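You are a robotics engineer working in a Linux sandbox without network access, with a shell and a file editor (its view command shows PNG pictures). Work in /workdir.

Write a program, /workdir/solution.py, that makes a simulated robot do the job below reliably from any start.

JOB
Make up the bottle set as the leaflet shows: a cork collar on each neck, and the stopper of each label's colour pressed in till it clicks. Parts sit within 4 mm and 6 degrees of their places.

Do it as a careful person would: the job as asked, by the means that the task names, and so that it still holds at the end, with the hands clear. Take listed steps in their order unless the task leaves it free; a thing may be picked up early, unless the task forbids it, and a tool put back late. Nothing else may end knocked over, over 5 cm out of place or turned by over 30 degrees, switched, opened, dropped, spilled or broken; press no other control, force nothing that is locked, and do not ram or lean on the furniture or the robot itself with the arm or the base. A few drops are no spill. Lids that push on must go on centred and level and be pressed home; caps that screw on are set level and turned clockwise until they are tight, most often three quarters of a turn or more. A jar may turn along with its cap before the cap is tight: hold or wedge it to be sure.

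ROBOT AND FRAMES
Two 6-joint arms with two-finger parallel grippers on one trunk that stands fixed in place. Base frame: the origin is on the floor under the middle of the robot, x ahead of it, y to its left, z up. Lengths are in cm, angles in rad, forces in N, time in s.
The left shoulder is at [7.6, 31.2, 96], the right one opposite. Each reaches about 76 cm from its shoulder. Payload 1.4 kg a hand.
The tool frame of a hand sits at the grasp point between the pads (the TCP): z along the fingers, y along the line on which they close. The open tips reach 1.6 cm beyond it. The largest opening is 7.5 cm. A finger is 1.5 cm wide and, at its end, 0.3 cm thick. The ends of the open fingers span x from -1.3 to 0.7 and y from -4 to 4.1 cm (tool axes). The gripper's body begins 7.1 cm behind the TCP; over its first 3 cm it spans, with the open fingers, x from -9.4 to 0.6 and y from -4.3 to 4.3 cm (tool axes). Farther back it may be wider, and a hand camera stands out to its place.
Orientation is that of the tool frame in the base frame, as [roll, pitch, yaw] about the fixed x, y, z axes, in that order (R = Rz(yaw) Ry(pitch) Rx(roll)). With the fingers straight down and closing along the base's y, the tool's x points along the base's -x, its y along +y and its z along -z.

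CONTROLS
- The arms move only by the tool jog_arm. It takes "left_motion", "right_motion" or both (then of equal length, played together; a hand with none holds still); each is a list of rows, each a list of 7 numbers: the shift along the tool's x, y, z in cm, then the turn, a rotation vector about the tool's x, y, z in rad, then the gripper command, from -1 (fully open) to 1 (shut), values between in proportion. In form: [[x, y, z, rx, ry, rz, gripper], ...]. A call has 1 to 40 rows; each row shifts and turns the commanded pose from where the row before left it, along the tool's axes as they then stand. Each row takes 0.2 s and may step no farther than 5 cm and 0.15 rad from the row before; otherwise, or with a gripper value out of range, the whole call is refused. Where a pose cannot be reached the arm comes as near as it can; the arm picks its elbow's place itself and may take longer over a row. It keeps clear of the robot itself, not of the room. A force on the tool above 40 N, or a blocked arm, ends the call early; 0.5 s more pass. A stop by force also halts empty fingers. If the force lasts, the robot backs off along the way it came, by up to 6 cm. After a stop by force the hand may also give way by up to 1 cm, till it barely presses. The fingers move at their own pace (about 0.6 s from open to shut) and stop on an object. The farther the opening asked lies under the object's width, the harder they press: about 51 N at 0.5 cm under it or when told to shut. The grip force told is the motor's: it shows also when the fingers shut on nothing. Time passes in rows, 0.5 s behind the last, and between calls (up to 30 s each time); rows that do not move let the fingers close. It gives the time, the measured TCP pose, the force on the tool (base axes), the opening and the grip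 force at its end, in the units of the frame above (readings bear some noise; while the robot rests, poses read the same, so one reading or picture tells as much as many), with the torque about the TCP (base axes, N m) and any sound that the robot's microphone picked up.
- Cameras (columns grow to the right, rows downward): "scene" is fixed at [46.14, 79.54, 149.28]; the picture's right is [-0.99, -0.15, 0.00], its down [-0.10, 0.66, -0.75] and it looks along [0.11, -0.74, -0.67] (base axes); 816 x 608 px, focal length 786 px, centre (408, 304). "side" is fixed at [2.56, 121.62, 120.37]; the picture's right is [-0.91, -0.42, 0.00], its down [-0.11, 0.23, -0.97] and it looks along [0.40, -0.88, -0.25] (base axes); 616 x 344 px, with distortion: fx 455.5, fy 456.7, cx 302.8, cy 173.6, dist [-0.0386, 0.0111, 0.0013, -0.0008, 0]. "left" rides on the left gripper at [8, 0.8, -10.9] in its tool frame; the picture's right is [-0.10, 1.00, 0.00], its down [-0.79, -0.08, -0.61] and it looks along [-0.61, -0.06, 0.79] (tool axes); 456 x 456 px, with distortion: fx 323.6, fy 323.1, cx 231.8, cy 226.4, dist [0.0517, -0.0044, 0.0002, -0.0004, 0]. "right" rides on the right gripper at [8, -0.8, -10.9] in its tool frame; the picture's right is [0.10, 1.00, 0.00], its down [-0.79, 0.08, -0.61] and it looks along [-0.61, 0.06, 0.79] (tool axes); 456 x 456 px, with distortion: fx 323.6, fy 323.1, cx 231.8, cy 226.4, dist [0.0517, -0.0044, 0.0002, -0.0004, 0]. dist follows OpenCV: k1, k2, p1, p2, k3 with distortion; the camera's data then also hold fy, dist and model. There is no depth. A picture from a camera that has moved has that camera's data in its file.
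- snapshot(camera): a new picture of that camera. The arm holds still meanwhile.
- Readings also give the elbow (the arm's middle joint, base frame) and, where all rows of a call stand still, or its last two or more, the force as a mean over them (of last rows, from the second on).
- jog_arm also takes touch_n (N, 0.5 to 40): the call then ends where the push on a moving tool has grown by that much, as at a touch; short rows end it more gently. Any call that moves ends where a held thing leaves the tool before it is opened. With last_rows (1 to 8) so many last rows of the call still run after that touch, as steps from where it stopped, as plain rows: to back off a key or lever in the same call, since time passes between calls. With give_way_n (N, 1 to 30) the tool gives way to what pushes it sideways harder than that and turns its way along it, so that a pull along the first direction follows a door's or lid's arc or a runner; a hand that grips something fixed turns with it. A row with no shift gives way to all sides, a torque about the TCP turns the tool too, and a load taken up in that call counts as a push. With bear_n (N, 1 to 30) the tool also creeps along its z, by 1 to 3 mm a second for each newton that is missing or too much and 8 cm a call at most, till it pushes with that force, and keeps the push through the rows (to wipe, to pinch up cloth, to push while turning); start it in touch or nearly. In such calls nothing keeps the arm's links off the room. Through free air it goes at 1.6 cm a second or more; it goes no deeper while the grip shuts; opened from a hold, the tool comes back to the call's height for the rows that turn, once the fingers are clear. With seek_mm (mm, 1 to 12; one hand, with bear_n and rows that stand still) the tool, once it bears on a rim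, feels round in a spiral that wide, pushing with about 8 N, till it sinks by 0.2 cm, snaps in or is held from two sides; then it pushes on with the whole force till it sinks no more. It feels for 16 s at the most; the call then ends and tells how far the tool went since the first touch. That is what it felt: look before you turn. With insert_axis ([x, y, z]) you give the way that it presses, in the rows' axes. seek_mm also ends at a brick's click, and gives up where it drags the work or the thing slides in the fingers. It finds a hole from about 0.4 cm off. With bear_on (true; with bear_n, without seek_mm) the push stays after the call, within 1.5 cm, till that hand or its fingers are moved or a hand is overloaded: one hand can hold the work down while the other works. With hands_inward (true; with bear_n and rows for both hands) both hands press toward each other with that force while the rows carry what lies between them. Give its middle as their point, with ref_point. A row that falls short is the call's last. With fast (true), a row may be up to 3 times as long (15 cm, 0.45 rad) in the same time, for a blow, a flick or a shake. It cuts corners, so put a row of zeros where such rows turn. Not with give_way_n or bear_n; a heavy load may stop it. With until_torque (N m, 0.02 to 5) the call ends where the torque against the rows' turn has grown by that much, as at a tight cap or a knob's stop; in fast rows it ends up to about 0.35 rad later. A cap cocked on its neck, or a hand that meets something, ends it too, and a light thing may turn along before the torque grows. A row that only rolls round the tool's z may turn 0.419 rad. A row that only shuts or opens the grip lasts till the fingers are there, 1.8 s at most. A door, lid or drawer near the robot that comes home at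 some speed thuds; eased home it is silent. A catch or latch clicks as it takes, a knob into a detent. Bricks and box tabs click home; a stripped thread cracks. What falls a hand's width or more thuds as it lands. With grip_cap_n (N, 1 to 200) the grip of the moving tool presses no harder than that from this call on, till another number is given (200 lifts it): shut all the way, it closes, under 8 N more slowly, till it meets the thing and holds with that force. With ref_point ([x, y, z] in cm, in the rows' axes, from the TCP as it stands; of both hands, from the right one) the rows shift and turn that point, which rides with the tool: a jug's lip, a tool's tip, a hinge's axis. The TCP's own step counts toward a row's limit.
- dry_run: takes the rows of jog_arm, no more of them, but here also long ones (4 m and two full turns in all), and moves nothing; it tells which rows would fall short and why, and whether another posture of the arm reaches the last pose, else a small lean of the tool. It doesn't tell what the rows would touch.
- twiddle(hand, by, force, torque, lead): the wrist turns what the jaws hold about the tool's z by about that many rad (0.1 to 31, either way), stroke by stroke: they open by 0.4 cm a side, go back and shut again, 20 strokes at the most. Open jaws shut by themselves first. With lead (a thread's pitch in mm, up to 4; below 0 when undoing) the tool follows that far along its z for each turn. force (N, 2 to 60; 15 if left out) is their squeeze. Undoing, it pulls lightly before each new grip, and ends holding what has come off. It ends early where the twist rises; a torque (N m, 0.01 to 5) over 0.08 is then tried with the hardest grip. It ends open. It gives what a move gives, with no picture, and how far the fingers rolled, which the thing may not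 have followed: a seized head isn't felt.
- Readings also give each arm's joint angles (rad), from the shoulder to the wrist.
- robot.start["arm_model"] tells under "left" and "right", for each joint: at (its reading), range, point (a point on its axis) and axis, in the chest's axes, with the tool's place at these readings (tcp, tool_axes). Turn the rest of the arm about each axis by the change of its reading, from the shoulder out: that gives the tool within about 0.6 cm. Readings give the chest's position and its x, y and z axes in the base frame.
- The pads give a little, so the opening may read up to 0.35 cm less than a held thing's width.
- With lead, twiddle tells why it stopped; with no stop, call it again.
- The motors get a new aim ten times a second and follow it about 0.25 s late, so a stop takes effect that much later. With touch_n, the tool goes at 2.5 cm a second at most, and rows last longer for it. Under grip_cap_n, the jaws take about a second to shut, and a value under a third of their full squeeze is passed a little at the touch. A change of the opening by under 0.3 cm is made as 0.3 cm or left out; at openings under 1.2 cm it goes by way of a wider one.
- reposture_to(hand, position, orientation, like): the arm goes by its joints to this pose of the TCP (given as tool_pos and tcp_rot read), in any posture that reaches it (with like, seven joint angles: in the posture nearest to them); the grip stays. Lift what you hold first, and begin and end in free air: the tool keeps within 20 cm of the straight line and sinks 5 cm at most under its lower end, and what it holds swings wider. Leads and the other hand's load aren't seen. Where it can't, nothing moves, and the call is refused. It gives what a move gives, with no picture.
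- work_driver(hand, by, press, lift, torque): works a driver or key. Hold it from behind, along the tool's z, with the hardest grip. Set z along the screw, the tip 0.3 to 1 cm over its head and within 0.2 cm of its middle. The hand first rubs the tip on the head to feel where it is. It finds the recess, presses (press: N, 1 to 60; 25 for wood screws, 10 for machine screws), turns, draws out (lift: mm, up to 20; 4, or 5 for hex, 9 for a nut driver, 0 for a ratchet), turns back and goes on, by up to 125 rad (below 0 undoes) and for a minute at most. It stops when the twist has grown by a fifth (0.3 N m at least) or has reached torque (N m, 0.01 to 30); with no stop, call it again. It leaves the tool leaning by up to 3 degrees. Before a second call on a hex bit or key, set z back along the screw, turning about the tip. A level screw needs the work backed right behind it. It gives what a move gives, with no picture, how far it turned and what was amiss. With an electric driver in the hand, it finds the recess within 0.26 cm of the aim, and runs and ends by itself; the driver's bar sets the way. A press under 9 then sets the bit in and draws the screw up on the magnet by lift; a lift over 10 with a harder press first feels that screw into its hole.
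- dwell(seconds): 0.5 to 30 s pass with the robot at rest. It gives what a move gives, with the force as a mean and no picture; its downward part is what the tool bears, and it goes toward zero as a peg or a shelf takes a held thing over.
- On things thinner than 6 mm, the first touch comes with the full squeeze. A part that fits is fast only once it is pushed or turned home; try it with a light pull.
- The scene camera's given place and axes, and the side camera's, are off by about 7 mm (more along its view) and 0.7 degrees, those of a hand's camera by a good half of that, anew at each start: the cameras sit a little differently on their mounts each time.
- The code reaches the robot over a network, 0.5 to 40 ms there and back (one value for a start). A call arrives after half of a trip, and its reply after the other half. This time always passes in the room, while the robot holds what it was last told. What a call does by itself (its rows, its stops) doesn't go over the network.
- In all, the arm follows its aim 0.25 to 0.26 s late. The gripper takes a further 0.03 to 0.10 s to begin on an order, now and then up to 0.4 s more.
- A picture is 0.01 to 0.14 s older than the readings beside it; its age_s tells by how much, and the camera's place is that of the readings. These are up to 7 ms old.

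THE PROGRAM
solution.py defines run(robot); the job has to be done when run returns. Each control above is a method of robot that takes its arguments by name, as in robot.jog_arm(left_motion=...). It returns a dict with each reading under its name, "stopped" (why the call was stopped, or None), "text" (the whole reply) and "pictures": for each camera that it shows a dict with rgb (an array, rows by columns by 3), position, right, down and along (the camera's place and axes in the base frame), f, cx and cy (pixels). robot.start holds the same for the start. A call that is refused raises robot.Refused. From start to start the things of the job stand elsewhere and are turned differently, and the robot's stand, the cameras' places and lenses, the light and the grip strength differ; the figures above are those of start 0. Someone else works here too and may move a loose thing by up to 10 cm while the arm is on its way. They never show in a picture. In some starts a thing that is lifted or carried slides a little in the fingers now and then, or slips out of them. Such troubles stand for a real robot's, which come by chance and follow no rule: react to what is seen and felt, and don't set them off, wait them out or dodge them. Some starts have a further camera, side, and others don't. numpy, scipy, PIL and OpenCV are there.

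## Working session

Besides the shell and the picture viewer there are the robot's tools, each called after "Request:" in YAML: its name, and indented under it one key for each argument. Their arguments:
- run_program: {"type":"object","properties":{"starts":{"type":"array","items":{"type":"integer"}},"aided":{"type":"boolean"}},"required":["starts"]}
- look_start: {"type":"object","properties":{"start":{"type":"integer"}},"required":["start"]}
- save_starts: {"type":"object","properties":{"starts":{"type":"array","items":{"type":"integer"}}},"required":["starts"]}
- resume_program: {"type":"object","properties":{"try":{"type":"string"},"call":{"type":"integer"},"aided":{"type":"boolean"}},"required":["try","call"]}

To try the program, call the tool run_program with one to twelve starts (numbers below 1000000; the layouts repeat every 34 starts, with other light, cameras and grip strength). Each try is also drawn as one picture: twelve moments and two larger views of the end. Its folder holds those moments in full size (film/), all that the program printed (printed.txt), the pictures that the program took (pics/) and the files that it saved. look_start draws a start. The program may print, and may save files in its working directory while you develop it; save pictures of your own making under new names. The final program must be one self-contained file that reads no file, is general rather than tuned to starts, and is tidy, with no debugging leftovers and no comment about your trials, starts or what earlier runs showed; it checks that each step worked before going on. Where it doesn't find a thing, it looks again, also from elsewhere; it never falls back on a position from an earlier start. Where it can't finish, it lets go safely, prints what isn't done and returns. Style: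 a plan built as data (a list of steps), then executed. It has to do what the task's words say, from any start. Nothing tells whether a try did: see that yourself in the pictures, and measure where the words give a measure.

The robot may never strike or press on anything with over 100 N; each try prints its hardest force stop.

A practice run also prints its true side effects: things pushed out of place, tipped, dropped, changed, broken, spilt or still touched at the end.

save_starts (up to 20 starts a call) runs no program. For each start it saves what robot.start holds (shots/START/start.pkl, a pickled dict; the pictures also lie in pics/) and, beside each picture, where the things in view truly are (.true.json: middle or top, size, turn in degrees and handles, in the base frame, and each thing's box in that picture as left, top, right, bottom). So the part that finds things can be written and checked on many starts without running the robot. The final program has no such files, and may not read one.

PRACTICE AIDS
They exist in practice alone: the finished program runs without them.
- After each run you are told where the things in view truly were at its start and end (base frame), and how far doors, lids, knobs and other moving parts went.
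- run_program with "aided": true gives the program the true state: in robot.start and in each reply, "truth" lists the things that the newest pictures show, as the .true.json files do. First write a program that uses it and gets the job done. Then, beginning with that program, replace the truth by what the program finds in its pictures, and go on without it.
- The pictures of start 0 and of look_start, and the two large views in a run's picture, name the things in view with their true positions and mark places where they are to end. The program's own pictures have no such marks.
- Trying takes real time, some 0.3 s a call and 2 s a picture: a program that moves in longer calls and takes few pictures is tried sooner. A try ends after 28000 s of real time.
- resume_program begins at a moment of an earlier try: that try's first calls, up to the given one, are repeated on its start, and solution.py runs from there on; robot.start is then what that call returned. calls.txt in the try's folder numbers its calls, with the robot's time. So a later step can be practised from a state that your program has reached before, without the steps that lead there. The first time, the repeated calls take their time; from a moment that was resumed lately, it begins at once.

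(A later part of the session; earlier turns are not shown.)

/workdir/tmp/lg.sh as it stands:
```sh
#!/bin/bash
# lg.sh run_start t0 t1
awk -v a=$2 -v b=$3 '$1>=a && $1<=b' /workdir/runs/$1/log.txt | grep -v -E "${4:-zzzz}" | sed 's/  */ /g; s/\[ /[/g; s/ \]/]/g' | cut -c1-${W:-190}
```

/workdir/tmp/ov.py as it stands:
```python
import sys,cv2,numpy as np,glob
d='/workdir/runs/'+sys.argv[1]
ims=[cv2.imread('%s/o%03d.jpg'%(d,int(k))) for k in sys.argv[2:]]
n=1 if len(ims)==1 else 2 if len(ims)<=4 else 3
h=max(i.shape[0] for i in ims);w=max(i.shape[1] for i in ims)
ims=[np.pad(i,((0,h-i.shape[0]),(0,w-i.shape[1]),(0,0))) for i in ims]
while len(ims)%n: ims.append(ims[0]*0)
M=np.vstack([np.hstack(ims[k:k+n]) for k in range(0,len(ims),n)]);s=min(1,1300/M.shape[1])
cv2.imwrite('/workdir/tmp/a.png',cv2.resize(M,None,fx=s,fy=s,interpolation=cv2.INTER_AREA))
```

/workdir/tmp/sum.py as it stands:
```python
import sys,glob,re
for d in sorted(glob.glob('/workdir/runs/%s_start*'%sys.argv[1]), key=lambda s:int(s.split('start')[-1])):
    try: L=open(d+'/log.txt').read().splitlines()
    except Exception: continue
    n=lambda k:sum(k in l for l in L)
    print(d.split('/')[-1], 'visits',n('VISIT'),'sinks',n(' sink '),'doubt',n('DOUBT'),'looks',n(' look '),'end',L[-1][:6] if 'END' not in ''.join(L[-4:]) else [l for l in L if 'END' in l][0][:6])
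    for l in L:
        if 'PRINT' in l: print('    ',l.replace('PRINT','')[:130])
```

Request:
run_program:
  starts: [2,3,5,8,10,13,14,15,16,17]
  aided: true

```text
start 2: the program ran to its end; ended at 467 s after 333 calls; force stops 0; side effects: none; picture: runs/019_start2/film.png
truly, at the start (base frame, cm): bottle stand middle [49.9, 7.0, 75.5], turned 107.0 degrees; green trial bottle middle [55.3, 35.1, 79.6], turned -31.0 degrees; cork neck collar middle [31.5, -36.8, 74.6], turned -36.0 degrees; brown trial bottle middle [43.1, 35.2, 79.6], turned 114.0 degrees; cork neck collar middle [33.1, -20.6, 74.6], turned 89.0 degrees; blue trial bottle middle [35.1, 29.4, 79.6], turned 136.0 degrees; cork neck collar middle [63.7, -27.8, 74.6], turned -11.0 degrees; clear trial bottle middle [27.2, 22.5, 79.6], turned -35.0 degrees; cork neck collar middle [55.7, -20.3, 74.6], turned 68.0 degrees; red trial stopper middle [40.1, -29.7, 75.7], turned -68.0 degrees; black trial stopper middle [27.6, 5.5, 75.7], turned -162.0 degrees; white trial stopper middle [33.1, 5.4, 75.7], turned -164.0 degrees; yellow trial stopper middle [34.2, -2.7, 75.7], turned 74.0 degrees; stopper holder middle [40.0, -13.5, 75.2], turned -90.0 degrees
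truly, at the end (base frame, cm): bottle stand middle [50.0, 7.0, 75.5], turned 107.0 degrees; green trial bottle middle [53.2, -3.9, 80.4], turned -82.0 degrees; cork neck collar middle [53.3, -3.9, 83.2], turned 51.0 degrees; brown trial bottle middle [51.1, 3.3, 80.4], turned 59.0 degrees; cork neck collar middle [48.8, 10.6, 83.2], turned 137.0 degrees; blue trial bottle middle [48.8, 10.6, 80.4], turned 84.0 degrees; cork neck collar middle [51.0, 3.4, 83.2], turned 25.0 degrees; clear trial bottle middle [46.6, 17.9, 80.4], turned 54.0 degrees; cork neck collar middle [46.7, 18.0, 83.2], turned 55.0 degrees; red trial stopper middle [53.2, -3.9, 85.8], turned -41.0 degrees; black trial stopper middle [51.1, 3.3, 85.8], turned -55.0 degrees; white trial stopper middle [48.8, 10.6, 85.8], turned -146.0 degrees; yellow trial stopper middle [46.6, 17.9, 85.8], turned 111.0 degrees; stopper holder middle [40.0, -13.5, 75.2], turned -90.0 degrees
end t=467 looks=80 cpu=49

start 3: the program ran to its end; ended at 876 s after 623 calls; force stops 0; side effects: none; picture: runs/019_start3/film.png
truly, at the start (base frame, cm): bottle stand middle [48.7, 18.8, 75.5], turned -87.0 degrees; green trial bottle middle [37.4, 24.3, 79.6], turned -56.0 degrees; cork neck collar middle [67.0, 17.7, 74.6], turned 47.0 degrees; brown trial bottle middle [39.1, 40.1, 79.6], turned -68.0 degrees; cork neck collar middle [45.0, -27.5, 74.6], turned -94.0 degrees; blue trial bottle middle [59.6, 16.2, 79.6], turned 130.0 degrees; cork neck collar middle [72.4, -24.9, 74.6], turned 32.0 degrees; clear trial bottle middle [40.3, 51.9, 79.6], turned -150.0 degrees; cork neck collar middle [68.5, -12.3, 74.6], turned 49.0 degrees; red trial stopper middle [45.0, -15.6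, 75.7], turned 69.0 degrees; black trial stopper middle [51.3, -18.6, 75.7], turned -74.0 degrees; white trial stopper middle [67.7, -5.7, 75.7], turned 162.0 degrees; yellow trial stopper middle [36.5, 10.4, 75.7], turned -173.0 degrees; stopper holder middle [50.0, -3.5, 75.2], turned -90.0 degrees
truly, at the end (base frame, cm): bottle stand middle [48.9, 18.8, 75.5], turned -88.0 degrees; green trial bottle middle [48.6, 30.2, 80.4], turned -47.0 degrees; cork neck collar middle [48.6, 30.3, 83.2], turned 127.0 degrees; brown trial bottle middle [48.8, 22.6, 80.4], turned -85.0 degrees; cork neck collar middle [49.4, 7.5, 83.2], turned -51.0 degrees; blue trial bottle middle [49.1, 15.0, 80.4], turned 95.0 degrees; cork neck collar middle [49.0, 15.1, 83.2], turned 59.0 degrees; clear trial bottle middle [49.3, 7.5, 80.4], turned 150.0 degrees; cork neck collar middle [48.7, 22.6, 83.2], turned 73.0 degrees; red trial stopper middle [48.6, 30.2, 85.8], turned 121.0 degrees; black trial stopper middle [48.8, 22.6, 85.8], turned -34.0 degrees; white trial stopper middle [49.1, 15.0, 85.8], turned 180.0 degrees; yellow trial stopper middle [49.3, 7.5, 85.8], turned -180.0 degrees
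374 the cork collar does not find its way in
462 the cork collar does not find its way in
538 the cork collar does not find its way in
616 the cork collar does not find its way in
end t=876 looks=112 cpu=76

start 5: the program ran to its end; ended at 527 s after 369 calls; force stops 0; side effects: none; picture: runs/019_start5/film.png
truly, at the start (base frame, cm): bottle stand middle [46.1, 19.5, 75.5], turned -102.0 degrees; green trial bottle middle [34.5, 33.2, 79.6], turned 156.0 degrees; cork neck collar middle [47.9, -37.6, 74.6], turned -168.0 degrees; brown trial bottle middle [31.8, 24.9, 79.6], turned -85.0 degrees; cork neck collar middle [63.9, -25.0, 74.6], turned 92.0 degrees; blue trial bottle middle [52.3, 44.0, 79.6], turned -170.0 degrees; cork neck collar middle [61.6, -6.3, 74.6], turned 95.0 degrees; clear trial bottle middle [41.3, 47.9, 79.6], turned 170.0 degrees; cork neck collar middle [59.2, -15.4, 74.6], turned -11.0 degrees; red trial stopper middle [42.5, -21.4, 75.7], turned -55.0 degrees; black trial stopper middle [34.4, 6.4, 75.7], turned -119.0 degrees; white trial stopper middle [33.5, -14.7, 75.7], turned 96.0 degrees; yellow trial stopper middle [57.0, 0.4, 75.7], turned -150.0 degrees; stopper holder middle [45.0, -8.5, 75.2], turned -90.0 degrees
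truly, at the end (base frame, cm): bottle stand middle [46.1, 19.5, 75.5], turned -102.0 degrees; green trial bottle middle [48.5, 30.6, 80.4], turned 143.0 degrees; cork neck collar middle [43.7, 8.5, 83.2], turned -110.0 degrees; brown trial bottle middle [46.9, 23.3, 80.4], turned -88.0 degrees; cork neck collar middle [45.2, 15.9, 83.2], turned 139.0 degrees; blue trial bottle middle [45.3, 15.8, 80.4], turned 155.0 degrees; cork neck collar middle [48.4, 30.6, 83.2], turned 164.0 degrees; clear trial bottle middle [43.8, 8.4, 80.4], turned 107.0 degrees; cork neck collar middle [46.9, 23.4, 83.2], turned -4.0 degrees; red trial stopper middle [48.5, 30.6, 85.8], turned -7.0 degrees; black trial stopper middle [46.9, 23.3, 85.8], turned -81.0 degrees; white trial stopper middle [45.3, 15.8, 85.8], turned 134.0 degrees; yellow trial stopper middle [43.8, 8.4, 85.8], turned -131.0 degrees
end t=527 looks=87 cpu=71

start 8: the program ran to its end; ended at 495 s after 356 calls; force stops 0; side effects: none; picture: runs/019_start8/film.png
truly, at the start (base frame, cm): bottle stand middle [45.4, 12.0, 75.5], turned -82.0 degrees; green trial bottle middle [55.7, 22.6, 79.6], turned -88.0 degrees; cork neck collar middle [62.3, -28.7, 74.6], turned -145.0 degrees; brown trial bottle middle [32.7, 24.7, 79.6], turned 3.0 degrees; cork neck collar middle [37.9, -28.1, 74.6], turned 95.0 degrees; blue trial bottle middle [44.5, 32.7, 79.6], turned 34.0 degrees; cork neck collar middle [32.0, 8.8, 74.6], turned 96.0 degrees; clear trial bottle middle [32.5, 34.3, 79.6], turned -30.0 degrees; cork neck collar middle [64.1, -15.9, 74.6], turned -1.0 degrees; red trial stopper middle [37.3, -20.7, 75.7], turned -46.0 degrees; black trial stopper middle [31.8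, -2.7, 75.7], turned -48.0 degrees; white trial stopper middle [27.3, -30.2, 75.7], turned -76.0 degrees; yellow trial stopper middle [44.9, -26.7, 75.7], turned 6.0 degrees; stopper holder middle [40.0, -13.5, 75.2], turned -90.0 degrees; leaflet middle [70.7, 14.2, 87.3], turned -93.0 degrees
truly, at the end (base frame, cm): bottle stand middle [45.4, 12.0, 75.5], turned -82.0 degrees; green trial bottle middle [43.8, 23.3, 80.4], turned -119.0 degrees; cork neck collar middle [46.9, 0.7, 83.2], turned -108.0 degrees; brown trial bottle middle [44.8, 15.7, 80.4], turned -29.0 degrees; cork neck collar middle [45.8, 8.2, 83.2], turned 132.0 degrees; blue trial bottle middle [45.8, 8.2, 80.4], turned -30.0 degrees; cork neck collar middle [43.7, 23.3, 83.2], turned 124.0 degrees; clear trial bottle middle [46.9, 0.6, 80.4], turned -115.0 degrees; cork neck collar middle [44.8, 15.8, 83.2], turned 27.0 degrees; red trial stopper middle [43.8, 23.3, 85.8], turned 3.0 degrees; black trial stopper middle [44.8, 15.7, 85.8], turned -20.0 degrees; white trial stopper middle [45.8, 8.2, 85.8], turned 79.0 degrees; yellow trial stopper middle [46.9, 0.6, 85.8], turned 34.0 degrees; stopper holder middle [40.0, -13.5, 75.2], turned -90.0 degrees
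351 the white stopper is not to be seen
end t=495 looks=84 cpu=61

start 10: the program ran to its end; ended at 2134 s after 1121 calls; force stops 0; side effects: none; picture: runs/019_start10/film.png
truly, at the start (base frame, cm): bottle stand middle [52.2, 10.6, 75.5], turned 108.0 degrees; green trial bottle middle [56.0, 39.9, 79.6], turned -159.0 degrees; cork neck collar middle [31.6, -24.1, 74.6], turned -67.0 degrees; brown trial bottle middle [39.4, 23.7, 79.6], turned 92.0 degrees; cork neck collar middle [34.5, -37.0, 74.6], turned 14.0 degrees; blue trial bottle middle [29.8, 21.2, 79.6], turned 38.0 degrees; cork neck collar middle [33.5, 5.9, 74.6], turned 47.0 degrees; clear trial bottle middle [30.0, 34.7, 79.6], turned 65.0 degrees; cork neck collar middle [46.1, -24.8, 74.6], turned -42.0 degrees; red trial stopper middle [66.0, -12.0, 75.7], turned 166.0 degrees; black trial stopper middle [42.5, -43.2, 75.7], turned -168.0 degrees; white trial stopper middle [54.3, -25.7, 75.7], turned 116.0 degrees; yellow trial stopper middle [40.3, 15.4, 75.7], turned -76.0 degrees; stopper holder middle [45.0, -13.5, 75.2], turned -90.0 degrees; leaflet middle [73.5, 22.4, 87.3], turned -89.0 degrees
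truly, at the end (base frame, cm): bottle stand middle [53.9, 10.2, 75.5], turned 105.0 degrees; green trial bottle middle [56.9, -0.7, 80.4], turned 156.0 degrees; cork neck collar middle [52.9, 13.9, 83.2], turned -76.0 degrees; brown trial bottle middle [54.9, 6.6, 80.4], turned 66.0 degrees; cork neck collar middle [57.0, -0.7, 83.2], turned 78.0 degrees; blue trial bottle middle [52.9, 13.9, 80.4], turned 35.0 degrees; cork neck collar middle [51.0, 21.3, 83.2], turned 74.0 degrees; clear trial bottle middle [50.9, 21.3, 80.4], turned 30.0 degrees; cork neck collar middle [55.0, 6.6, 83.2], turned -20.0 degrees; red trial stopper middle [56.9, -0.7, 85.8], turned 171.0 degrees; black trial stopper middle [54.9, 6.6, 85.8], turned 136.0 degrees; white trial stopper middle [52.9, 13.9, 85.8], turned 145.0 degrees; yellow trial stopper middle [50.9, 21.3, 85.8], turned -71.0 degrees
378 the fingers did not close on the black stopper
622 the hand did not get down to the blue bottle
663 the fingers did not close on the blue bottle
785 the fingers did not close on the blue bottle
885 the fingers did not close on the blue bottle
1005 the fingers did not close on the blue bottle
1091 the blue bottle is nowhere to be seen
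1176 the blue bottle is nowhere to be seen
1429 the blue bottle is not to be seen
1530 the blue bottle is nowhere to be seen
1638 the blue bottle is nowhere to be seen
1746 the blue bottle is nowhere to be seen
1852 the blue bottle is nowhere to be seen
1964 the blue bottle is nowhere to be seen
2073 the blue bottle is nowhere to be seen
2134 stand the blue bottle in its hole
2134 put a collar on the blue bottle
2134 press the white stopper into the blue bottle
end t=2134 looks=301 cpu=857

start 13: the program ran to its end; ended at 1734 s after 1161 calls; force stops 0; side effects: none; picture: runs/019_start13/film.png
truly, at the start (base frame, cm): bottle stand middle [46.8, 1.9, 75.5], turned 2.0 degrees; green trial bottle middle [40.1, 39.4, 79.6], turned 102.0 degrees; cork neck collar middle [38.9, -27.6, 74.6], turned 175.0 degrees; brown trial bottle middle [38.5, 21.1, 79.6], turned -111.0 degrees; cork neck collar middle [31.6, -11.7, 74.6], turned -176.0 degrees; blue trial bottle middle [49.4, 25.3, 79.6], turned -70.0 degrees; cork neck collar middle [54.1, -40.5, 74.6], turned -22.0 degrees; clear trial bottle middle [47.5, 33.2, 79.6], turned -118.0 degrees; cork neck collar middle [63.6, -22.2, 74.6], turned -180.0 degrees; red trial stopper middle [30.3, -6.2, 75.7], turned -86.0 degrees; black trial stopper middle [43.8, -33.7, 75.7], turned -164.0 degrees; white trial stopper middle [41.5, -45.0, 75.7], turned 101.0 degrees; yellow trial stopper middle [54.9, -11.0, 75.7], turned -161.0 degrees; stopper holder middle [45.0, -18.5, 75.2], turned -90.0 degrees
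truly, at the end (base frame, cm): bottle stand middle [46.8, 1.9, 75.5], turned 3.0 degrees; green trial bottle middle [35.4, 1.4, 80.4], turned 30.0 degrees; cork neck collar middle [43.1, 1.8, 83.2], turned -153.0 degrees; brown trial bottle middle [43.1, 1.7, 80.4], turned -119.0 degrees; cork neck collar middle [58.2, 2.3, 83.2], turned -154.0 degrees; blue trial bottle middle [50.7, 2.0, 80.4], turned -88.0 degrees; cork neck collar middle [35.3, 1.4, 83.2], turned 30.0 degrees; clear trial bottle middle [58.2, 2.4, 80.4], turned -145.0 degrees; cork neck collar middle [50.7, 2.1, 83.2], turned -157.0 degrees; red trial stopper middle [35.4, 1.4, 85.8], turned -53.0 degrees; black trial stopper middle [43.1, 1.7, 85.8], turned -112.0 degrees; white trial stopper middle [50.7, 2.0, 85.8], turned 164.0 degrees; yellow trial stopper middle [58.2, 2.4, 85.8], turned -148.0 degrees; stopper holder middle [45.0, -18.5, 75.2], turned -90.0 degrees
147 the green bottle slipped from the left hand
698 the yellow stopper is nowhere to be seen
777 the yellow stopper is nowhere to be seen
856 the yellow stopper is nowhere to be seen
934 the yellow stopper is nowhere to be seen
1011 the yellow stopper is nowhere to be seen
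1088 the yellow stopper is nowhere to be seen
1166 the yellow stopper is nowhere to be seen
1249 the yellow stopper is nowhere to be seen
1326 the yellow stopper is nowhere to be seen
1404 the yellow stopper is nowhere to be seen
1482 the yellow stopper is nowhere to be seen
1560 the yellow stopper is nowhere to be seen
1638 the yellow stopper is nowhere to be seen
1717 the yellow stopper is nowhere to be seen
1734 press the yellow stopper into the clear bottle
end t=1734 looks=314 cpu=429

start 14: the program ran to its end; ended at 488 s after 347 calls; force stops 0; side effects: none; picture: runs/019_start14/film.png
truly, at the start (base frame, cm): bottle stand middle [39.9, 9.4, 75.5], turned 107.0 degrees; green trial bottle middle [24.8, 26.9, 79.6], turned -171.0 degrees; cork neck collar middle [56.7, 2.3, 74.6], turned 18.0 degrees; brown trial bottle middle [34.7, 48.9, 79.6], turned -174.0 degrees; cork neck collar middle [43.1, -36.6, 74.6], turned 139.0 degrees; blue trial bottle middle [55.4, 19.2, 79.6], turned 150.0 degrees; cork neck collar middle [27.3, -4.3, 74.6], turned -61.0 degrees; clear trial bottle middle [37.4, 42.0, 79.6], turned 136.0 degrees; cork neck collar middle [69.0, -14.4, 74.6], turned 78.0 degrees; red trial stopper middle [36.5, -35.4, 75.7], turned 82.0 degrees; black trial stopper middle [63.9, -24.4, 75.7], turned 50.0 degrees; white trial stopper middle [40.8, -23.0, 75.7], turned 0.0 degrees; yellow trial stopper middle [27.3, 4.0, 75.7], turned -55.0 degrees; stopper holder middle [40.0, -13.5, 75.2], turned -90.0 degrees; leaflet middle [75.3, 15.9, 87.3], turned -96.0 degrees
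truly, at the end (base frame, cm): bottle stand middle [39.9, 9.4, 75.5], turned 107.0 degrees; green trial bottle middle [43.2, -1.6, 80.4], turned 117.0 degrees; cork neck collar middle [36.7, 20.3, 83.2], turned 45.0 degrees; brown trial bottle middle [41.1, 5.7, 80.4], turned 73.0 degrees; cork neck collar middle [43.1, -1.6, 83.2], turned -174.0 degrees; blue trial bottle middle [38.8, 13.0, 80.4], turned 117.0 degrees; cork neck collar middle [38.8, 13.0, 83.2], turned -13.0 degrees; clear trial bottle middle [36.6, 20.3, 80.4], turned 74.0 degrees; cork neck collar middle [41.2, 5.8, 83.2], turned 96.0 degrees; red trial stopper middle [43.2, -1.6, 85.8], turned 129.0 degrees; black trial stopper middle [41.1, 5.7, 85.8], turned 97.0 degrees; white trial stopper middle [38.8, 13.0, 85.8], turned 37.0 degrees; yellow trial stopper middle [36.6, 20.3, 85.8], turned -9.0 degrees; stopper holder middle [40.0, -13.5, 75.2], turned -90.0 degrees
end t=488 looks=81 cpu=59

start 15: the program ran to its end; ended at 523 s after 376 calls; force stops 0; side effects: none; picture: runs/019_start15/film.png
truly, at the start (base frame, cm): bottle stand middle [43.6, 20.8, 75.5], turned 168.0 degrees; green trial bottle middle [43.7, 44.2, 79.6], turned 13.0 degrees; cork neck collar middle [40.1, -33.4, 74.6], turned -60.0 degrees; brown trial bottle middle [31.3, 38.8, 79.6], turned -36.0 degrees; cork neck collar middle [37.9, -22.3, 74.6], turned 101.0 degrees; blue trial bottle middle [62.8, 35.0, 79.6], turned -141.0 degrees; cork neck collar middle [52.3, -2.4, 74.6], turned 115.0 degrees; clear trial bottle middle [42.8, 53.3, 79.6], turned -82.0 degrees; cork neck collar middle [60.7, -28.0, 74.6], turned 38.0 degrees; red trial stopper middle [33.9, 1.5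, 75.7], turned 18.0 degrees; black trial stopper middle [59.8, -35.0, 75.7], turned 113.0 degrees; white trial stopper middle [39.2, -5.2, 75.7], turned -72.0 degrees; yellow trial stopper middle [60.5, -11.4, 75.7], turned -84.0 degrees; stopper holder middle [40.0, -13.5, 75.2], turned -90.0 degrees
truly, at the end (base frame, cm): bottle stand middle [43.6, 20.8, 75.5], turned 168.0 degrees; green trial bottle middle [54.7, 18.5, 80.4], turned -20.0 degrees; cork neck collar middle [54.7, 18.5, 83.2], turned 8.0 degrees; brown trial bottle middle [47.4, 20.1, 80.4], turned -78.0 degrees; cork neck collar middle [39.9, 21.6, 83.2], turned 150.0 degrees; blue trial bottle middle [39.8, 21.6, 80.4], turned -152.0 degrees; cork neck collar middle [32.6, 23.2, 83.2], turned 132.0 degrees; clear trial bottle middle [32.5, 23.3, 80.4], turned -125.0 degrees; cork neck collar middle [47.5, 20.1, 83.2], turned 95.0 degrees; red trial stopper middle [54.7, 18.5, 85.8], turned 46.0 degrees; black trial stopper middle [47.4, 20.1, 85.8], turned 170.0 degrees; white trial stopper middle [39.8, 21.6, 85.8], turned -44.0 degrees; yellow trial stopper middle [32.5, 23.3, 85.8], turned -36.0 degrees; stopper holder middle [40.0, -13.5, 75.2], turned -90.0 degrees
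end t=523 looks=87 cpu=59

start 16: the program ran to its end; ended at 480 s after 345 calls; force stops 0; side effects: none; picture: runs/019_start16/film.png
truly, at the start (base frame, cm): bottle stand middle [42.0, 21.9, 75.5], turned -94.0 degrees; green trial bottle middle [53.0, 18.1, 79.6], turned 155.0 degrees; cork neck collar middle [30.3, 6.2, 74.6], turned -113.0 degrees; brown trial bottle middle [51.1, 33.6, 79.6], turned 22.0 degrees; cork neck collar middle [52.1, -14.8, 74.6], turned 171.0 degrees; blue trial bottle middle [38.4, 54.0, 79.6], turned 107.0 degrees; cork neck collar middle [54.9, -31.9, 74.6], turned -104.0 degrees; clear trial bottle middle [30.4, 22.0, 79.6], turned -111.0 degrees; cork neck collar middle [62.6, -22.1, 74.6], turned -106.0 degrees; red trial stopper middle [56.7, -1.6, 75.7], turned 18.0 degrees; black trial stopper middle [52.0, 5.2, 75.7], turned -26.0 degrees; white trial stopper middle [29.0, -14.4, 75.7], turned -118.0 degrees; yellow trial stopper middle [37.2, -16.2, 75.7], turned 139.0 degrees; stopper holder middle [40.0, -3.5, 75.2], turned -90.0 degrees; leaflet middle [72.2, 11.5, 87.3], turned -84.0 degrees
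truly, at the end (base frame, cm): bottle stand middle [41.9, 21.9, 75.5], turned -94.0 degrees; green trial bottle middle [42.7, 33.2, 80.4], turned 169.0 degrees; cork neck collar middle [42.6, 33.2, 83.2], turned -58.0 degrees; brown trial bottle middle [42.1, 25.6, 80.4], turned 17.0 degrees; cork neck collar middle [42.1, 25.6, 83.2], turned -158.0 degrees; blue trial bottle middle [41.6, 18.1, 80.4], turned 73.0 degrees; cork neck collar middle [41.2, 10.5, 83.2], turned -49.0 degrees; clear trial bottle middle [41.2, 10.4, 80.4], turned -105.0 degrees; cork neck collar middle [41.6, 18.1, 83.2], turned -60.0 degrees; red trial stopper middle [42.7, 33.2, 85.8], turned 45.0 degrees; black trial stopper middle [42.1, 25.6, 85.8], turned -40.0 degrees; white trial stopper middle [41.6, 18.1, 85.8], turned -82.0 degrees; yellow trial stopper middle [41.2, 10.4, 85.8], turned 155.0 degrees
end t=480 looks=80 cpu=54

start 17: the program ran to its end; ended at 781 s after 564 calls; force stops 0; side effects: none; picture: runs/019_start17/film.png
truly, at the start (base frame, cm): bottle stand middle [61.0, 24.4, 75.5], turned 78.0 degrees; green trial bottle middle [39.3, 29.2, 79.6], turned 33.0 degrees; cork neck collar middle [50.7, -13.4, 74.6], turned 84.0 degrees; brown trial bottle middle [42.7, 43.2, 79.6], turned 101.0 degrees; cork neck collar middle [62.8, -27.9, 74.6], turned 17.0 degrees; blue trial bottle middle [53.0, 46.9, 79.6], turned -63.0 degrees; cork neck collar middle [37.3, -27.0, 74.6], turned 130.0 degrees; clear trial bottle middle [48.1, 24.6, 79.6], turned -59.0 degrees; cork neck collar middle [38.2, 6.0, 74.6], turned 166.0 degrees; red trial stopper middle [69.4, -3.9, 75.7], turned 126.0 degrees; black trial stopper middle [38.0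, -13.4, 75.7], turned -161.0 degrees; white trial stopper middle [39.0, 18.9, 75.7], turned 89.0 degrees; yellow trial stopper middle [47.6, 12.4, 75.7], turned 139.0 degrees; stopper holder middle [50.0, -3.5, 75.2], turned -90.0 degrees
truly, at the end (base frame, cm): bottle stand middle [61.0, 24.3, 75.5], turned 79.0 degrees; green trial bottle middle [58.7, 13.2, 80.4], turned 12.0 degrees; cork neck collar middle [61.8, 28.2, 83.2], turned 133.0 degrees; brown trial bottle middle [60.2, 20.6, 80.4], turned 70.0 degrees; cork neck collar middle [58.6, 13.2, 83.2], turned 95.0 degrees; blue trial bottle middle [61.7, 28.1, 80.4], turned -26.0 degrees; cork neck collar middle [60.2, 20.6, 83.2], turned 180.0 degrees; clear trial bottle middle [63.2, 35.5, 80.4], turned -54.0 degrees; cork neck collar middle [63.2, 35.7, 83.2], turned -111.0 degrees; red trial stopper middle [58.7, 13.2, 85.8], turned 133.0 degrees; black trial stopper middle [60.2, 20.6, 85.8], turned -123.0 degrees; white trial stopper middle [61.7, 28.1, 85.8], turned 107.0 degrees; yellow trial stopper middle [63.2, 35.5, 85.8], turned 170.0 degrees
53 the clear bottle slipped from the left hand
149 the clear bottle does not find its way in
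316 the cork collar is not to be seen
404 the hand did not get down to the cork collar
421 the hand did not get down to the cork collar
439 the hand did not get down to the cork collar
456 the hand did not get down to the cork collar
472 the hand did not get down to the cork collar
663 the hand did not get down to the red stopper
681 the hand did not get down to the red stopper
end t=781 looks=121 cpu=82
```

```bash
cd /workdir && python3 tmp/sum.py 019 | grep -v "^    "; W=230 tmp/lg.sh 019_start10 560 690 "hold \[|miss|set_op|line_up"
```

```text
019_start2 visits 24 sinks 12 doubt 0 looks 80 end  467.1
019_start3 visits 28 sinks 40 doubt 0 looks 112 end  876.0
019_start5 visits 26 sinks 12 doubt 0 looks 87 end  526.6
019_start8 visits 25 sinks 12 doubt 0 looks 84 end  495.4
019_start10 visits 31 sinks 12 doubt 1 looks 301 end 2133.9
019_start13 visits 27 sinks 12 doubt 1 looks 314 end 1733.6
019_start14 visits 24 sinks 12 doubt 0 looks 81 end  487.7
019_start15 visits 26 sinks 12 doubt 0 looks 87 end  523.2
019_start16 visits 24 sinks 12 doubt 0 looks 80 end  480.2
019_start17 visits 38 sinks 19 doubt 2 looks 121 end  781.3
 566.5 look 94 right 
 569.9 look 95 right 
 573.3 look 96 right holder:0.97 greenB:0.76 redS:0.70 C2:0.83 
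 578.3 look 97 right stand:0.89 greenB:0.73 brownB:0.68 clearB:0.79 redS:0.70 blackS:0.75 yellowS:0.80 C0:0.81 C1:0.75 C2:0.69 C3:0.71 NEW blueB[49.72 12.79 82.6]
 611.0 VISIT stand the blue bottle in its hole left take pitch 63 cost 5.1 open 5.0 at [49.72 12.79 77.] q [0.39 0.43 2.44 -0.88 1.58 0.05] cpu 101
 615.1 look 98 left redS:0.83 blackS:0.85 whiteS:0.02 C2:0.76 
 617.9 glide err [1.17 -0. 1.97] 4.2deg F [-0.6 0.5 5.8]
 617.9 look 99 left greenB:0.74 blueB:0.10 redS:0.64 whiteS:0.00 
 619.6 glide err [1.34 -0.17 2.39] 5.0deg F [-2. 1.4 8.6]
 621.0 glide err [1.37 -0.19 2.37] 5.2deg F [-1.6 2.3 8.7]
 622.3 glide err [1.38 -0.19 2.39] 5.2deg F [-1.7 2.6 7.4]
 622.3 PRINT stand the blue bottle in its hole: the hand did not get down to the blue bottle
 626.4 glide err [0.05 -0.11 -0.18] 0.2deg F [-0.8 0. -5.1]
 627.6 VISIT stand the blue bottle in its hole left take pitch 63 cost 5.3 open 5.0 at [49.72 12.79 77.] q [0.53 0.45 2.37 -0.76 2.01 0.3] cpu 128
 655.6 look 100 left redS:0.83 blackS:0.78 whiteS:0.00 
 658.2 glide err [-0.05 0.43 0.06] 1.4deg F [1.2 0. 2.7]
 658.2 look 101 left brownB:0.70 blueB:0.06 redS:0.78 
 659.7 glide err [-0.14 0.07 -0.02] 0.4deg F [-3.8 3.5 3.2]
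 662.6 PRINT stand the blue bottle in its hole: the fingers did not close on the blue bottle
 666.1 glide err [0.02 -0.25 -0.05] 0.2deg F [0.2 -0.2 -4.8]
 670.9 look 102 left stand:0.57 holder:0.72 brownB:0.77 blueB:0.11! clearB:0.44 redS:0.62 blackS:0.64 whiteS:0.04! yellowS:0.29 C0:0.62 C1:0.09! C2:0.52 C3:0.28 
 676.9 look 103 scene stand:0.45 holder:0.95 greenB:0.43 brownB:0.38 clearB:0.25 redS:0.22 blackS:0.16! whiteS:0.05! yellowS:0.04! C0:0.37 C1:0.04! C2:0.41 C3:0.33 
 686.6 look 104 right stand:0.91 greenB:0.66 brownB:0.71 clearB:0.74 redS:0.78 blackS:0.81! whiteS:0.22! yellowS:0.85 C0:0.77 C1:0.51 C2:0.76 C3:0.75 
```

```bash
cd /workdir && W=230 tmp/lg.sh 019_start13 575 660 "hold \[|miss|set_op|line_up"
```

```text
 577.2 look 92 right stand:0.71 brownB:0.53 blueB:0.75 clearB:0.73 redS:0.72 blackS:0.65 whiteS:0.65 yellowS:0.20! C0:0.76 C2:0.77 C3:0.71 
 584.2 look 93 left blueB:0.74 clearB:0.74 whiteS:0.81 yellowS:0.10! C0:0.78 C3:0.72 
 587.2 look 94 left holder:0.89 brownB:0.81 blueB:0.78 clearB:0.47 redS:0.69 blackS:0.59 whiteS:0.71 C0:0.80 C2:0.59 C3:0.74 
 593.6 look 95 left 
 596.7 look 96 left 
 599.7 look 97 left stand:0.89 blueB:0.72 clearB:0.59 whiteS:0.80 C0:0.75 C3:0.71 
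 603.1 look 98 left holder:0.94 brownB:0.76 blueB:0.70 clearB:0.57 redS:0.67 blackS:0.66 whiteS:0.71 C0:0.78 C2:0.63 C3:0.69 
 607.1 look 99 left stand:0.85 holder:0.91 clearB:0.68 redS:0.71 C1:0.67 C3:0.67 
 615.1 look 100 right 
 618.3 look 101 right holder:0.93 clearB:0.56 C3:0.69 
 621.8 look 102 right stand:0.76 brownB:0.53 blueB:0.76 clearB:0.59 redS:0.69 blackS:0.61 whiteS:0.71 C0:0.79 C2:0.80 C3:0.71 
 625.9 look 103 right stand:0.77 holder:0.85 greenB:0.66 redS:0.52 C1:0.79 
 635.0 look 104 left stand:0.67 holder:0.94 brownB:0.76 blueB:0.76 clearB:0.60 redS:0.66 blackS:0.71 whiteS:0.76 C0:0.77 C2:0.76 C3:0.79 
 639.9 look 105 scene stand:0.91 holder:0.94 greenB:0.74 brownB:0.67 blueB:0.85 clearB:0.65 redS:0.75 blackS:0.76 whiteS:0.75 C0:0.78 C1:0.79 C2:0.85 C3:0.81 
 646.9 look 106 right stand:0.70 brownB:0.50 blueB:0.78 clearB:0.61 redS:0.71 blackS:0.61 whiteS:0.67 C0:0.76 C2:0.72 C3:0.73 
 655.2 look 107 left blueB:0.75 clearB:0.61 whiteS:0.80 C0:0.77 C3:0.78 
 659.0 look 108 left holder:0.90 blueB:0.74 clearB:0.51 blackS:0.60 whiteS:0.72 C0:0.77 C2:0.68 C3:0.65 
```

```bash
cd /workdir && W=230 tmp/lg.sh 019_start10 490 565 "hold \[|miss|set_op|line_up|press off|ease"; echo; W=230 tmp/lg.sh 019_start13 520 578 "hold \[|miss|set_op|line_up|ease"
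```

```text
 491.2 glide err [-0.15 -0.05 -0.11] 0.2deg F [0.7 -1.1 2.3] off [0.02 0.15 2.59]
 491.2 look 81 left yellowS:0.80 stand:0.61 brownB:0.52 blueB:0.18! clearB:0.64 blackS:0.66 whiteS:0.07! C0:0.54 C1:0.05! C3:0.73 
 499.8 sink off [0.12 0.27 0.68] F [-3.4 1.1 1.7] c-q [5 24 -5 2 -1 0] w 3.07
 501.4 glide err [-0.09 0.01 0.27] 0.5deg F [7.9 -1.8 1.] off [0.04 0.08 0.17]
 508.2 left ['heard: snap'] None
 512.3 glide err [-0.12 -0.01 -0.08] 0.2deg F [0.1 -0.2 -3.9]
 512.3 look 82 left stand:0.64 brownB:0.51 blueB:0.68! clearB:0.74 redS:0.60 blackS:0.68 whiteS:0.83 yellowS:0.78 C0:0.69 C1:0.62! C3:0.69 
 514.8 look 83 left stand:0.92 holder:0.95 greenB:0.80 brownB:0.77 blueB:0.71! clearB:0.77 redS:0.58 blackS:0.74 whiteS:0.78 yellowS:0.76 C0:0.74 C1:0.72 C2:0.65! C3:0.75 
 516.5 look 84 left stand:0.89 holder:0.95 brownB:0.79 blueB:0.72! clearB:0.77 blackS:0.64 whiteS:0.79 yellowS:0.75 C0:0.67 C1:0.72 C3:0.76 
 520.0 look 85 scene stand:0.79 holder:0.95 greenB:0.74 brownB:0.74 blueB:0.88! clearB:0.82 redS:0.68 blackS:0.63 whiteS:0.73 yellowS:0.84 C0:0.82 C1:0.76 C2:0.73! C3:0.79 
 524.6 look 86 right stand:0.98 greenB:0.66 brownB:0.69 blueB:0.85! clearB:0.80 redS:0.75 blackS:0.79 whiteS:0.75 yellowS:0.82 C0:0.73 C1:0.77 C2:0.72 C3:0.74 
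 531.6 look 87 left stand:0.87 greenB:0.78 brownB:0.78 blueB:0.71! clearB:0.74 redS:0.62 blackS:0.53 whiteS:0.81 yellowS:0.83 C0:0.66 C1:0.68 C2:0.76 C3:0.75 
 534.3 look 88 left stand:0.85 holder:0.92 clearB:0.73 redS:0.67 whiteS:0.66 yellowS:0.79 C0:0.50 C1:0.74 C2:0.76 C3:0.77 
 541.0 look 89 left 
 545.7 look 90 left 
 550.6 look 91 left stand:0.67 brownB:0.63 clearB:0.82 redS:0.70 blackS:0.76 whiteS:0.64 yellowS:0.63 C0:0.71 C1:0.67 C2:0.75 C3:0.73 
 555.1 look 92 left holder:0.89 greenB:0.74 brownB:0.76 redS:0.74 blackS:0.81 whiteS:0.58 C0:0.62 C1:0.64 C2:0.71 
 559.1 look 93 left stand:0.81 holder:0.93 brownB:0.84 blackS:0.78 C0:0.71 C1:0.72 

 520.1 right ['heard: snap'] None
 520.1 press off [-0.03 -0.03 -0.38] F [-0.3 -1. 17.4] c-q [-3 105 68 19 -3 3] arg 21 w 3.04
 524.5 glide err [0.09 0.27 0.69] 1.2deg F [-2.9 -2.4 -3.9]
 524.5 look 82 right stand:0.83 brownB:0.60 blueB:0.80 blackS:0.67 whiteS:0.73 yellowS:0.12! C0:0.83 C2:0.69 C3:0.70 
 529.2 VISIT press the red stopper into the green bottle left take pitch 15 cost 0.0 open 5.3 at [30.13 -6.24 74.] q [1. 0.73 1.64 0.48 1.48 -0.29] cpu 72
 534.3 look 83 left holder:0.89 greenB:0.86 redS:0.67 C1:0.75 
 537.8 glide err [-0.17 0.12 0.04] 0.3deg F [1. 0.4 2.9]
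 537.8 look 84 left redS:0.73 
 539.2 glide err [-0.01 0.02 -0.04] 0.2deg F [-4. 5.9 1.4]
 542.9 glide err [-0.16 -0.08 -0.14] 0.4deg F [-1.9 -0.8 -3.8]
 542.9 look 85 left redS:0.80 holder:0.92 greenB:0.87 C1:0.72 
 542.9 VISIT press the red stopper into the green bottle left held pitch 15 cost 0.1 open 5.3 at [35.25 1.32 84.12] q [0.79 0.46 1.63 0.73 1.57 0.05] cpu 73
 545.5 look 86 left redS:0.79 stand:0.57 holder:0.87 greenB:0.86 brownB:0.74 blueB:0.84 blackS:0.73 whiteS:0.77 yellowS:0.08! C0:0.79 C1:0.80 C2:0.73 
 547.4 glide err [0.12 0.07 -0.11] 0.2deg F [0.2 -1.6 2.5] off [0.11 0.07 2.59]
 547.4 look 87 left redS:0.85 stand:0.59 holder:0.86 greenB:0.82 brownB:0.76 blueB:0.79 blackS:0.81 whiteS:0.80 C0:0.77 C1:0.76 C2:0.73 
 554.5 sink off [-0.17 0.25 0.67] F [-2.7 2. -0.4] c-q [6 20 -7 4 3 0] w 3.04
 556.1 glide err [-0.02 0. 0.23] 0.1deg F [5. -4.7 3.1] off [-0.02 0.01 0.13]
 557.4 press off [-0.05 -0.02 0.11] F [4.4 -3.1 8.1] c-q [3 21 24 1 6 6] arg 6 w 3.04
 558.8 press off [-0.04 0.02 0.01] F [2. -0.8 10.4] c-q [4 43 40 7 9 7] arg 11 w 3.04
 560.1 left ['heard: snap'] None
 560.1 press off [-0.09 0.06 -0.19] F [1.8 -1.8 15.] c-q [3 67 49 18 8 4] arg 16 w 3.04
 564.2 glide err [-0.07 -0.03 0.06] 0.2deg F [-1.8 -0.4 -4.2]
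 564.2 look 88 left stand:0.59 holder:0.89 greenB:0.87 brownB:0.80 blueB:0.83 redS:0.76 blackS:0.74 whiteS:0.76 yellowS:0.05! C0:0.83 C1:0.69 C2:0.72 C3:0.81 
 566.7 look 89 left stand:0.67 holder:0.92 greenB:0.73 brownB:0.80 blueB:0.75 redS:0.78 blackS:0.80 whiteS:0.76 C0:0.81 C1:0.76 C2:0.68 
 569.1 look 90 left stand:0.70 holder:0.95 brownB:0.79 blueB:0.74 clearB:0.73 redS:0.62 blackS:0.73 whiteS:0.76 yellowS:0.08! C0:0.79 C2:0.76 C3:0.77 
 572.9 look 91 scene stand:0.91 holder:0.95 greenB:0.74 brownB:0.68 blueB:0.84 clearB:0.87 redS:0.73 blackS:0.75 whiteS:0.76 yellowS:0.19! C0:0.78 C1:0.79 C2:0.87 C3:0.82 
 577.2 look 92 right stand:0.71 brownB:0.53 blueB:0.75 clearB:0.73 redS:0.72 blackS:0.65 whiteS:0.65 yellowS:0.20! C0:0.76 C2:0.77 C3:0.71 
```

```bash
cd /workdir && W=250 tmp/lg.sh 019_start10 355 470 "hold \[|miss|set_op|line_up|ease"; echo; W=230 tmp/lg.sh 019_start13 495 521 "miss|set_op|ease"; python3 tmp/ov.py 019_start13 80 81 82 90
```

```text
 356.1 press off [0.14 -0.4 -0.01] F [-0.9 -0.9 9.5] c-q [1 62 45 54 -6 -5] arg 11 w 3.02
 357.5 press off [0.35 -0.84 -0.13] F [0.6 0.5 14.4] c-q [0 95 54 110 -5 -5] arg 16 w 2.99
 358.9 press off [0.2 -0.99 -0.26] F [-3.6 -2.1 18.3] c-q [2 129 73 143 -7 -4] arg 21 w 3.02
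 360.2 right ['heard: snap'] None
 360.2 press off [0.34 -1.21 -0.7] F [-3.7 -2.2 22.2] c-q [1 158 84 191 -11 -3] arg 26 w 2.99
 365.1 glide err [-0.04 -0.1 -0.36] 0.2deg F [7.8 4.8 1.2]
 365.1 look 61 right brownB:0.81 blueB:0.84 redS:0.10! C0:0.80 C2:0.28! 
 365.1 VISIT press the black stopper into the brown bottle right take pitch 40 cost 0.0 open 5.3 at [42.44 -42.93 74.] q [-0.33 0.43 2.38 -0.34 1.6 0.03] cpu 41
 369.6 look 62 right blackS:0.73 whiteS:0.81 
 373.2 glide err [-0.27 -0.13 0.04] 0.2deg F [-0.6 0.8 2.5]
 373.2 look 63 right blackS:0.00 
 374.5 glide err [0.2 -0.28 0.17] 0.6deg F [-4.4 -0.3 3.]
 378.0 PRINT press the black stopper into the brown bottle: the fingers did not close on the black stopper
 383.7 glide err [-0.09 -0.09 -0.18] 0.6deg F [0.4 -0.7 -3.8]
 386.5 look 64 right holder:0.97 blackS:0.01 whiteS:0.76 NEW blackS[43.21 -33.16 75.37]tilt71
 386.5 VISIT press the black stopper into the brown bottle right take pitch 40 cost 0.7 open 5.3 at [43.09 -34.76 74.82] q [0.27 0.91 1.62 0.84 2.09 -1.16] cpu 43
 392.7 look 65 right blackS:0.74 whiteS:0.75 
 395.3 glide err [-0.22 0.23 -0.31] 0.6deg F [-0.8 -0.3 1.3]
 395.3 look 66 right blackS:0.66 
 396.6 glide err [-0.13 0.03 -0.08] 0.3deg F [-2.3 -0.6 2.4]
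 400.7 glide err [-0.04 -0.39 -0.16] 0.9deg F [0.1 -1. -3.1]
 400.7 look 67 right blackS:0.84 whiteS:0.68 
 400.7 VISIT press the black stopper into the brown bottle right held pitch 39 cost 0.2 open 5.3 at [53.26 7.11 84.13] q [0.66 0.94 0.96 0.6 1.58 0.02] cpu 44
 405.0 look 68 right blackS:0.78 brownB:0.86 blueB:0.84 clearB:0.65 redS:0.03! C0:0.84 C1:0.88 C3:0.78 
 407.0 glide err [0.01 0.2 1.01] 1.1deg F [5.5 4.6 2.] off [0.22 -0.14 3.72]
 407.0 look 69 right blackS:0.77 brownB:0.77 blueB:0.82 clearB:0.69 redS:0.09! C0:0.81 C1:0.85 
 417.1 sink off [0.06 0.05 1.42] F [-0.3 0.3 2.4] c-q [3 35 -2 0 -1 1] w 3.02
 418.5 press off [0.01 0.17 0.11] F [0.9 1. 3.3] c-q [3 32 4 15 0 0] arg 2.5 w 3.02
 420.0 glide err [0.11 0.09 0.3] 0.1deg F [8.5 6.6 2.] off [0.06 -0.13 0.2]
 421.4 press off [0.11 -0.3 0.09] F [3.4 2.2 5.7] c-q [2 30 25 25 -4 -2] arg 6 w 3.02
 422.8 press off [0.25 -0.27 -0.04] F [0.2 -0.2 9.8] c-q [0 64 46 45 -7 -3] arg 11 w 3.02
 424.1 press off [0.28 -0.67 -0.15] F [-0.4 -0.4 15.] c-q [1 99 60 88 -7 -3] arg 16 w 3.02
 425.5 press off [0.36 -0.98 -0.32] F [-4.4 -3.2 17.] c-q [2 135 71 134 -6 -2] arg 21 w 3.02
 426.8 press off [0.29 -1.18 -0.71] F [-5.1 -4. 22.6] c-q [3 169 82 176 -4 1] arg 26 w 3.02
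 428.2 press off [0.37 -1.07 -1.46] F [-2.3 -2.6 27.3] c-q [2 193 104 200 -5 0] arg 31 w 3.02
 429.5 right ['heard: snap'] None
 429.5 press off [0.41 -1.04 -1.65] F [-4.7 -3.7 31.] c-q [1 227 126 217 -8 -1] arg 36 w 3.02
 434.4 glide err [-0.01 0.17 0.] 0.3deg F [6.2 5.4 0.8]
 434.4 look 70 right blueB:0.79 clearB:0.69 redS:0.78 blackS:0.82 C0:0.77 C1:0.84 C3:0.75 
 434.4 VISIT press the white stopper into the blue bottle right take pitch 45 cost 0.0 open 5.3 at [54.22 -25.46 74.] q [0.07 0.67 2.01 -0.29 1.51 -0.05] cpu 46
 439.1 look 71 right holder:0.96 redS:0.66 whiteS:0.84 
 442.6 glide err [-0.3 -0.37 -0.12] 0.1deg F [-5. -1. 2.5]
 442.6 look 72 right whiteS:0.62 
 443.9 glide err [0.01 -0.02 -0.06] 0.2deg F [-4.7 -1.5 3.]
 448.4 glide err [0.03 0.13 -0.01] 0.3deg F [4.2 1.4 1.2]
 448.4 look 73 right whiteS:0.83 holder:0.96 redS:0.68 
 448.4 VISIT press the white stopper into the blue bottle right held pitch 45 cost 0.2 open 5.3 at [50.87 14.38 84.12] q [0.76 0.98 0.95 0.44 1.52 -0.03] cpu 47
 452.3 look 74 right whiteS:0.64 blueB:0.72 clearB:0.72 blackS:0.72 C1:0.87 C3:0.81 
 454.4 glide err [-0. -0.1 -0.26] 0.5deg F [1.8 2.4 2.9] off [-0.11 0.05 2.44]
 454.4 look 75 right whiteS:0.60 blueB:0.64 clearB:0.66 blackS:0.75 C1:0.88 C3:0.76 
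 458.3 sink off [-0.06 0.3 0.7] F [-4.8 -5.5 0.6] c-q [3 25 -5 0 0 1] w 3.02
 459.9 glide err [0.12 0.05 0.22] 0.3deg F [8.7 8. 0.6] off [0.01 -0.15 0.13]
 461.2 press off [0.29 -0.2 0.1] F [3.1 2.8 7.] c-q [-4 31 28 29 -6 -4] arg 6 w 3.02
 462.6 press off [0.37 -0.53 -0.05] F [-0.5 -0.3 9.2] c-q [-4 68 40 80 -5 -5] arg 11 w 3.02
 463.9 press off [0.45 -0.79 -0.18] F [-1.7 -1.7 12.6] c-q [-3 104 57 123 -1 -3] arg 16 w 3.02
 465.3 right ['heard: snap'] None
 465.3 press off [0.75 -1.25 -0.49] F [-0.9 -0.3 18.2] c-q [-3 136 67 191 3 -3] arg 21 w 3.02

 495.8 glide err [0.39 0.08 0.21] 0.8deg F [0.7 0.8 2.7]
 497.0 glide err [0.06 0.08 0.13] 0.2deg F [-0.3 0.1 1.4]
 500.7 glide err [0.02 0.32 0.4] 0.7deg F [-0.1 -1.3 -4.4]
 500.7 look 79 right blackS:0.87 holder:0.96 
 500.7 hold [0.06 0.03 0.97] pitch 14.5 w 3.04
 500.7 VISIT press the black stopper into the brown bottle right held pitch 15 cost 0.1 open 5.3 at [42.97 1.6 84.11] q [0.7 0.82 1.06 0.99 1.51 -0.04] cpu 70
 503.9 look 80 right blackS:0.83 stand:0.80 brownB:0.69 blueB:0.75 whiteS:0.74 yellowS:0.14! C0:0.81 C2:0.75 C3:0.70 
 503.9 hold [0.06 0.03 0.98] pitch 15.1 w 3.04
 505.9 glide err [-0.19 0.24 0.3] 0.9deg F [5.7 4.6 1.6] off [-0.12 0.24 3.]
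 505.9 look 81 right blackS:0.83 stand:0.79 brownB:0.64 blueB:0.74 whiteS:0.77 yellowS:0.14! C0:0.76 C2:0.80 C3:0.72 
 505.9 hold [0.06 0.03 0.98] pitch 15.3 w 3.04
 511.1 line_up off [0.21 0.14 3.11] F [1.2 1.8 0.7] c-q [-2 -3 -2 -1 -3 0] w 3.04
 513.1 sink off [-0.29 -0.18 0.43] F [-6.8 -6.1 -1.8] c-q [-2 19 -6 2 1 2] w 3.04
 514.6 glide err [-0.05 0.2 0.21] 0.8deg F [8.2 6.5 2.8] off [-0.01 0.17 0.11]
 516.0 press off [0.01 0.15 0.08] F [0.2 0.8 4.3] c-q [-4 18 33 -6 -9 3] arg 6 w 3.04
 517.4 press off [-0.04 0.14 -0.04] F [3.2 1.6 8.2] c-q [-5 46 48 0 -9 3] arg 11 w 3.04
 518.7 press off [0.02 0.03 -0.18] F [1.1 1.1 13.4] c-q [-3 76 58 10 -6 3] arg 16 w 3.04
 520.1 right ['heard: snap'] None
 520.1 press off [-0.03 -0.03 -0.38] F [-0.3 -1. 17.4] c-q [-3 105 68 19 -3 3] arg 21 w 3.04
```

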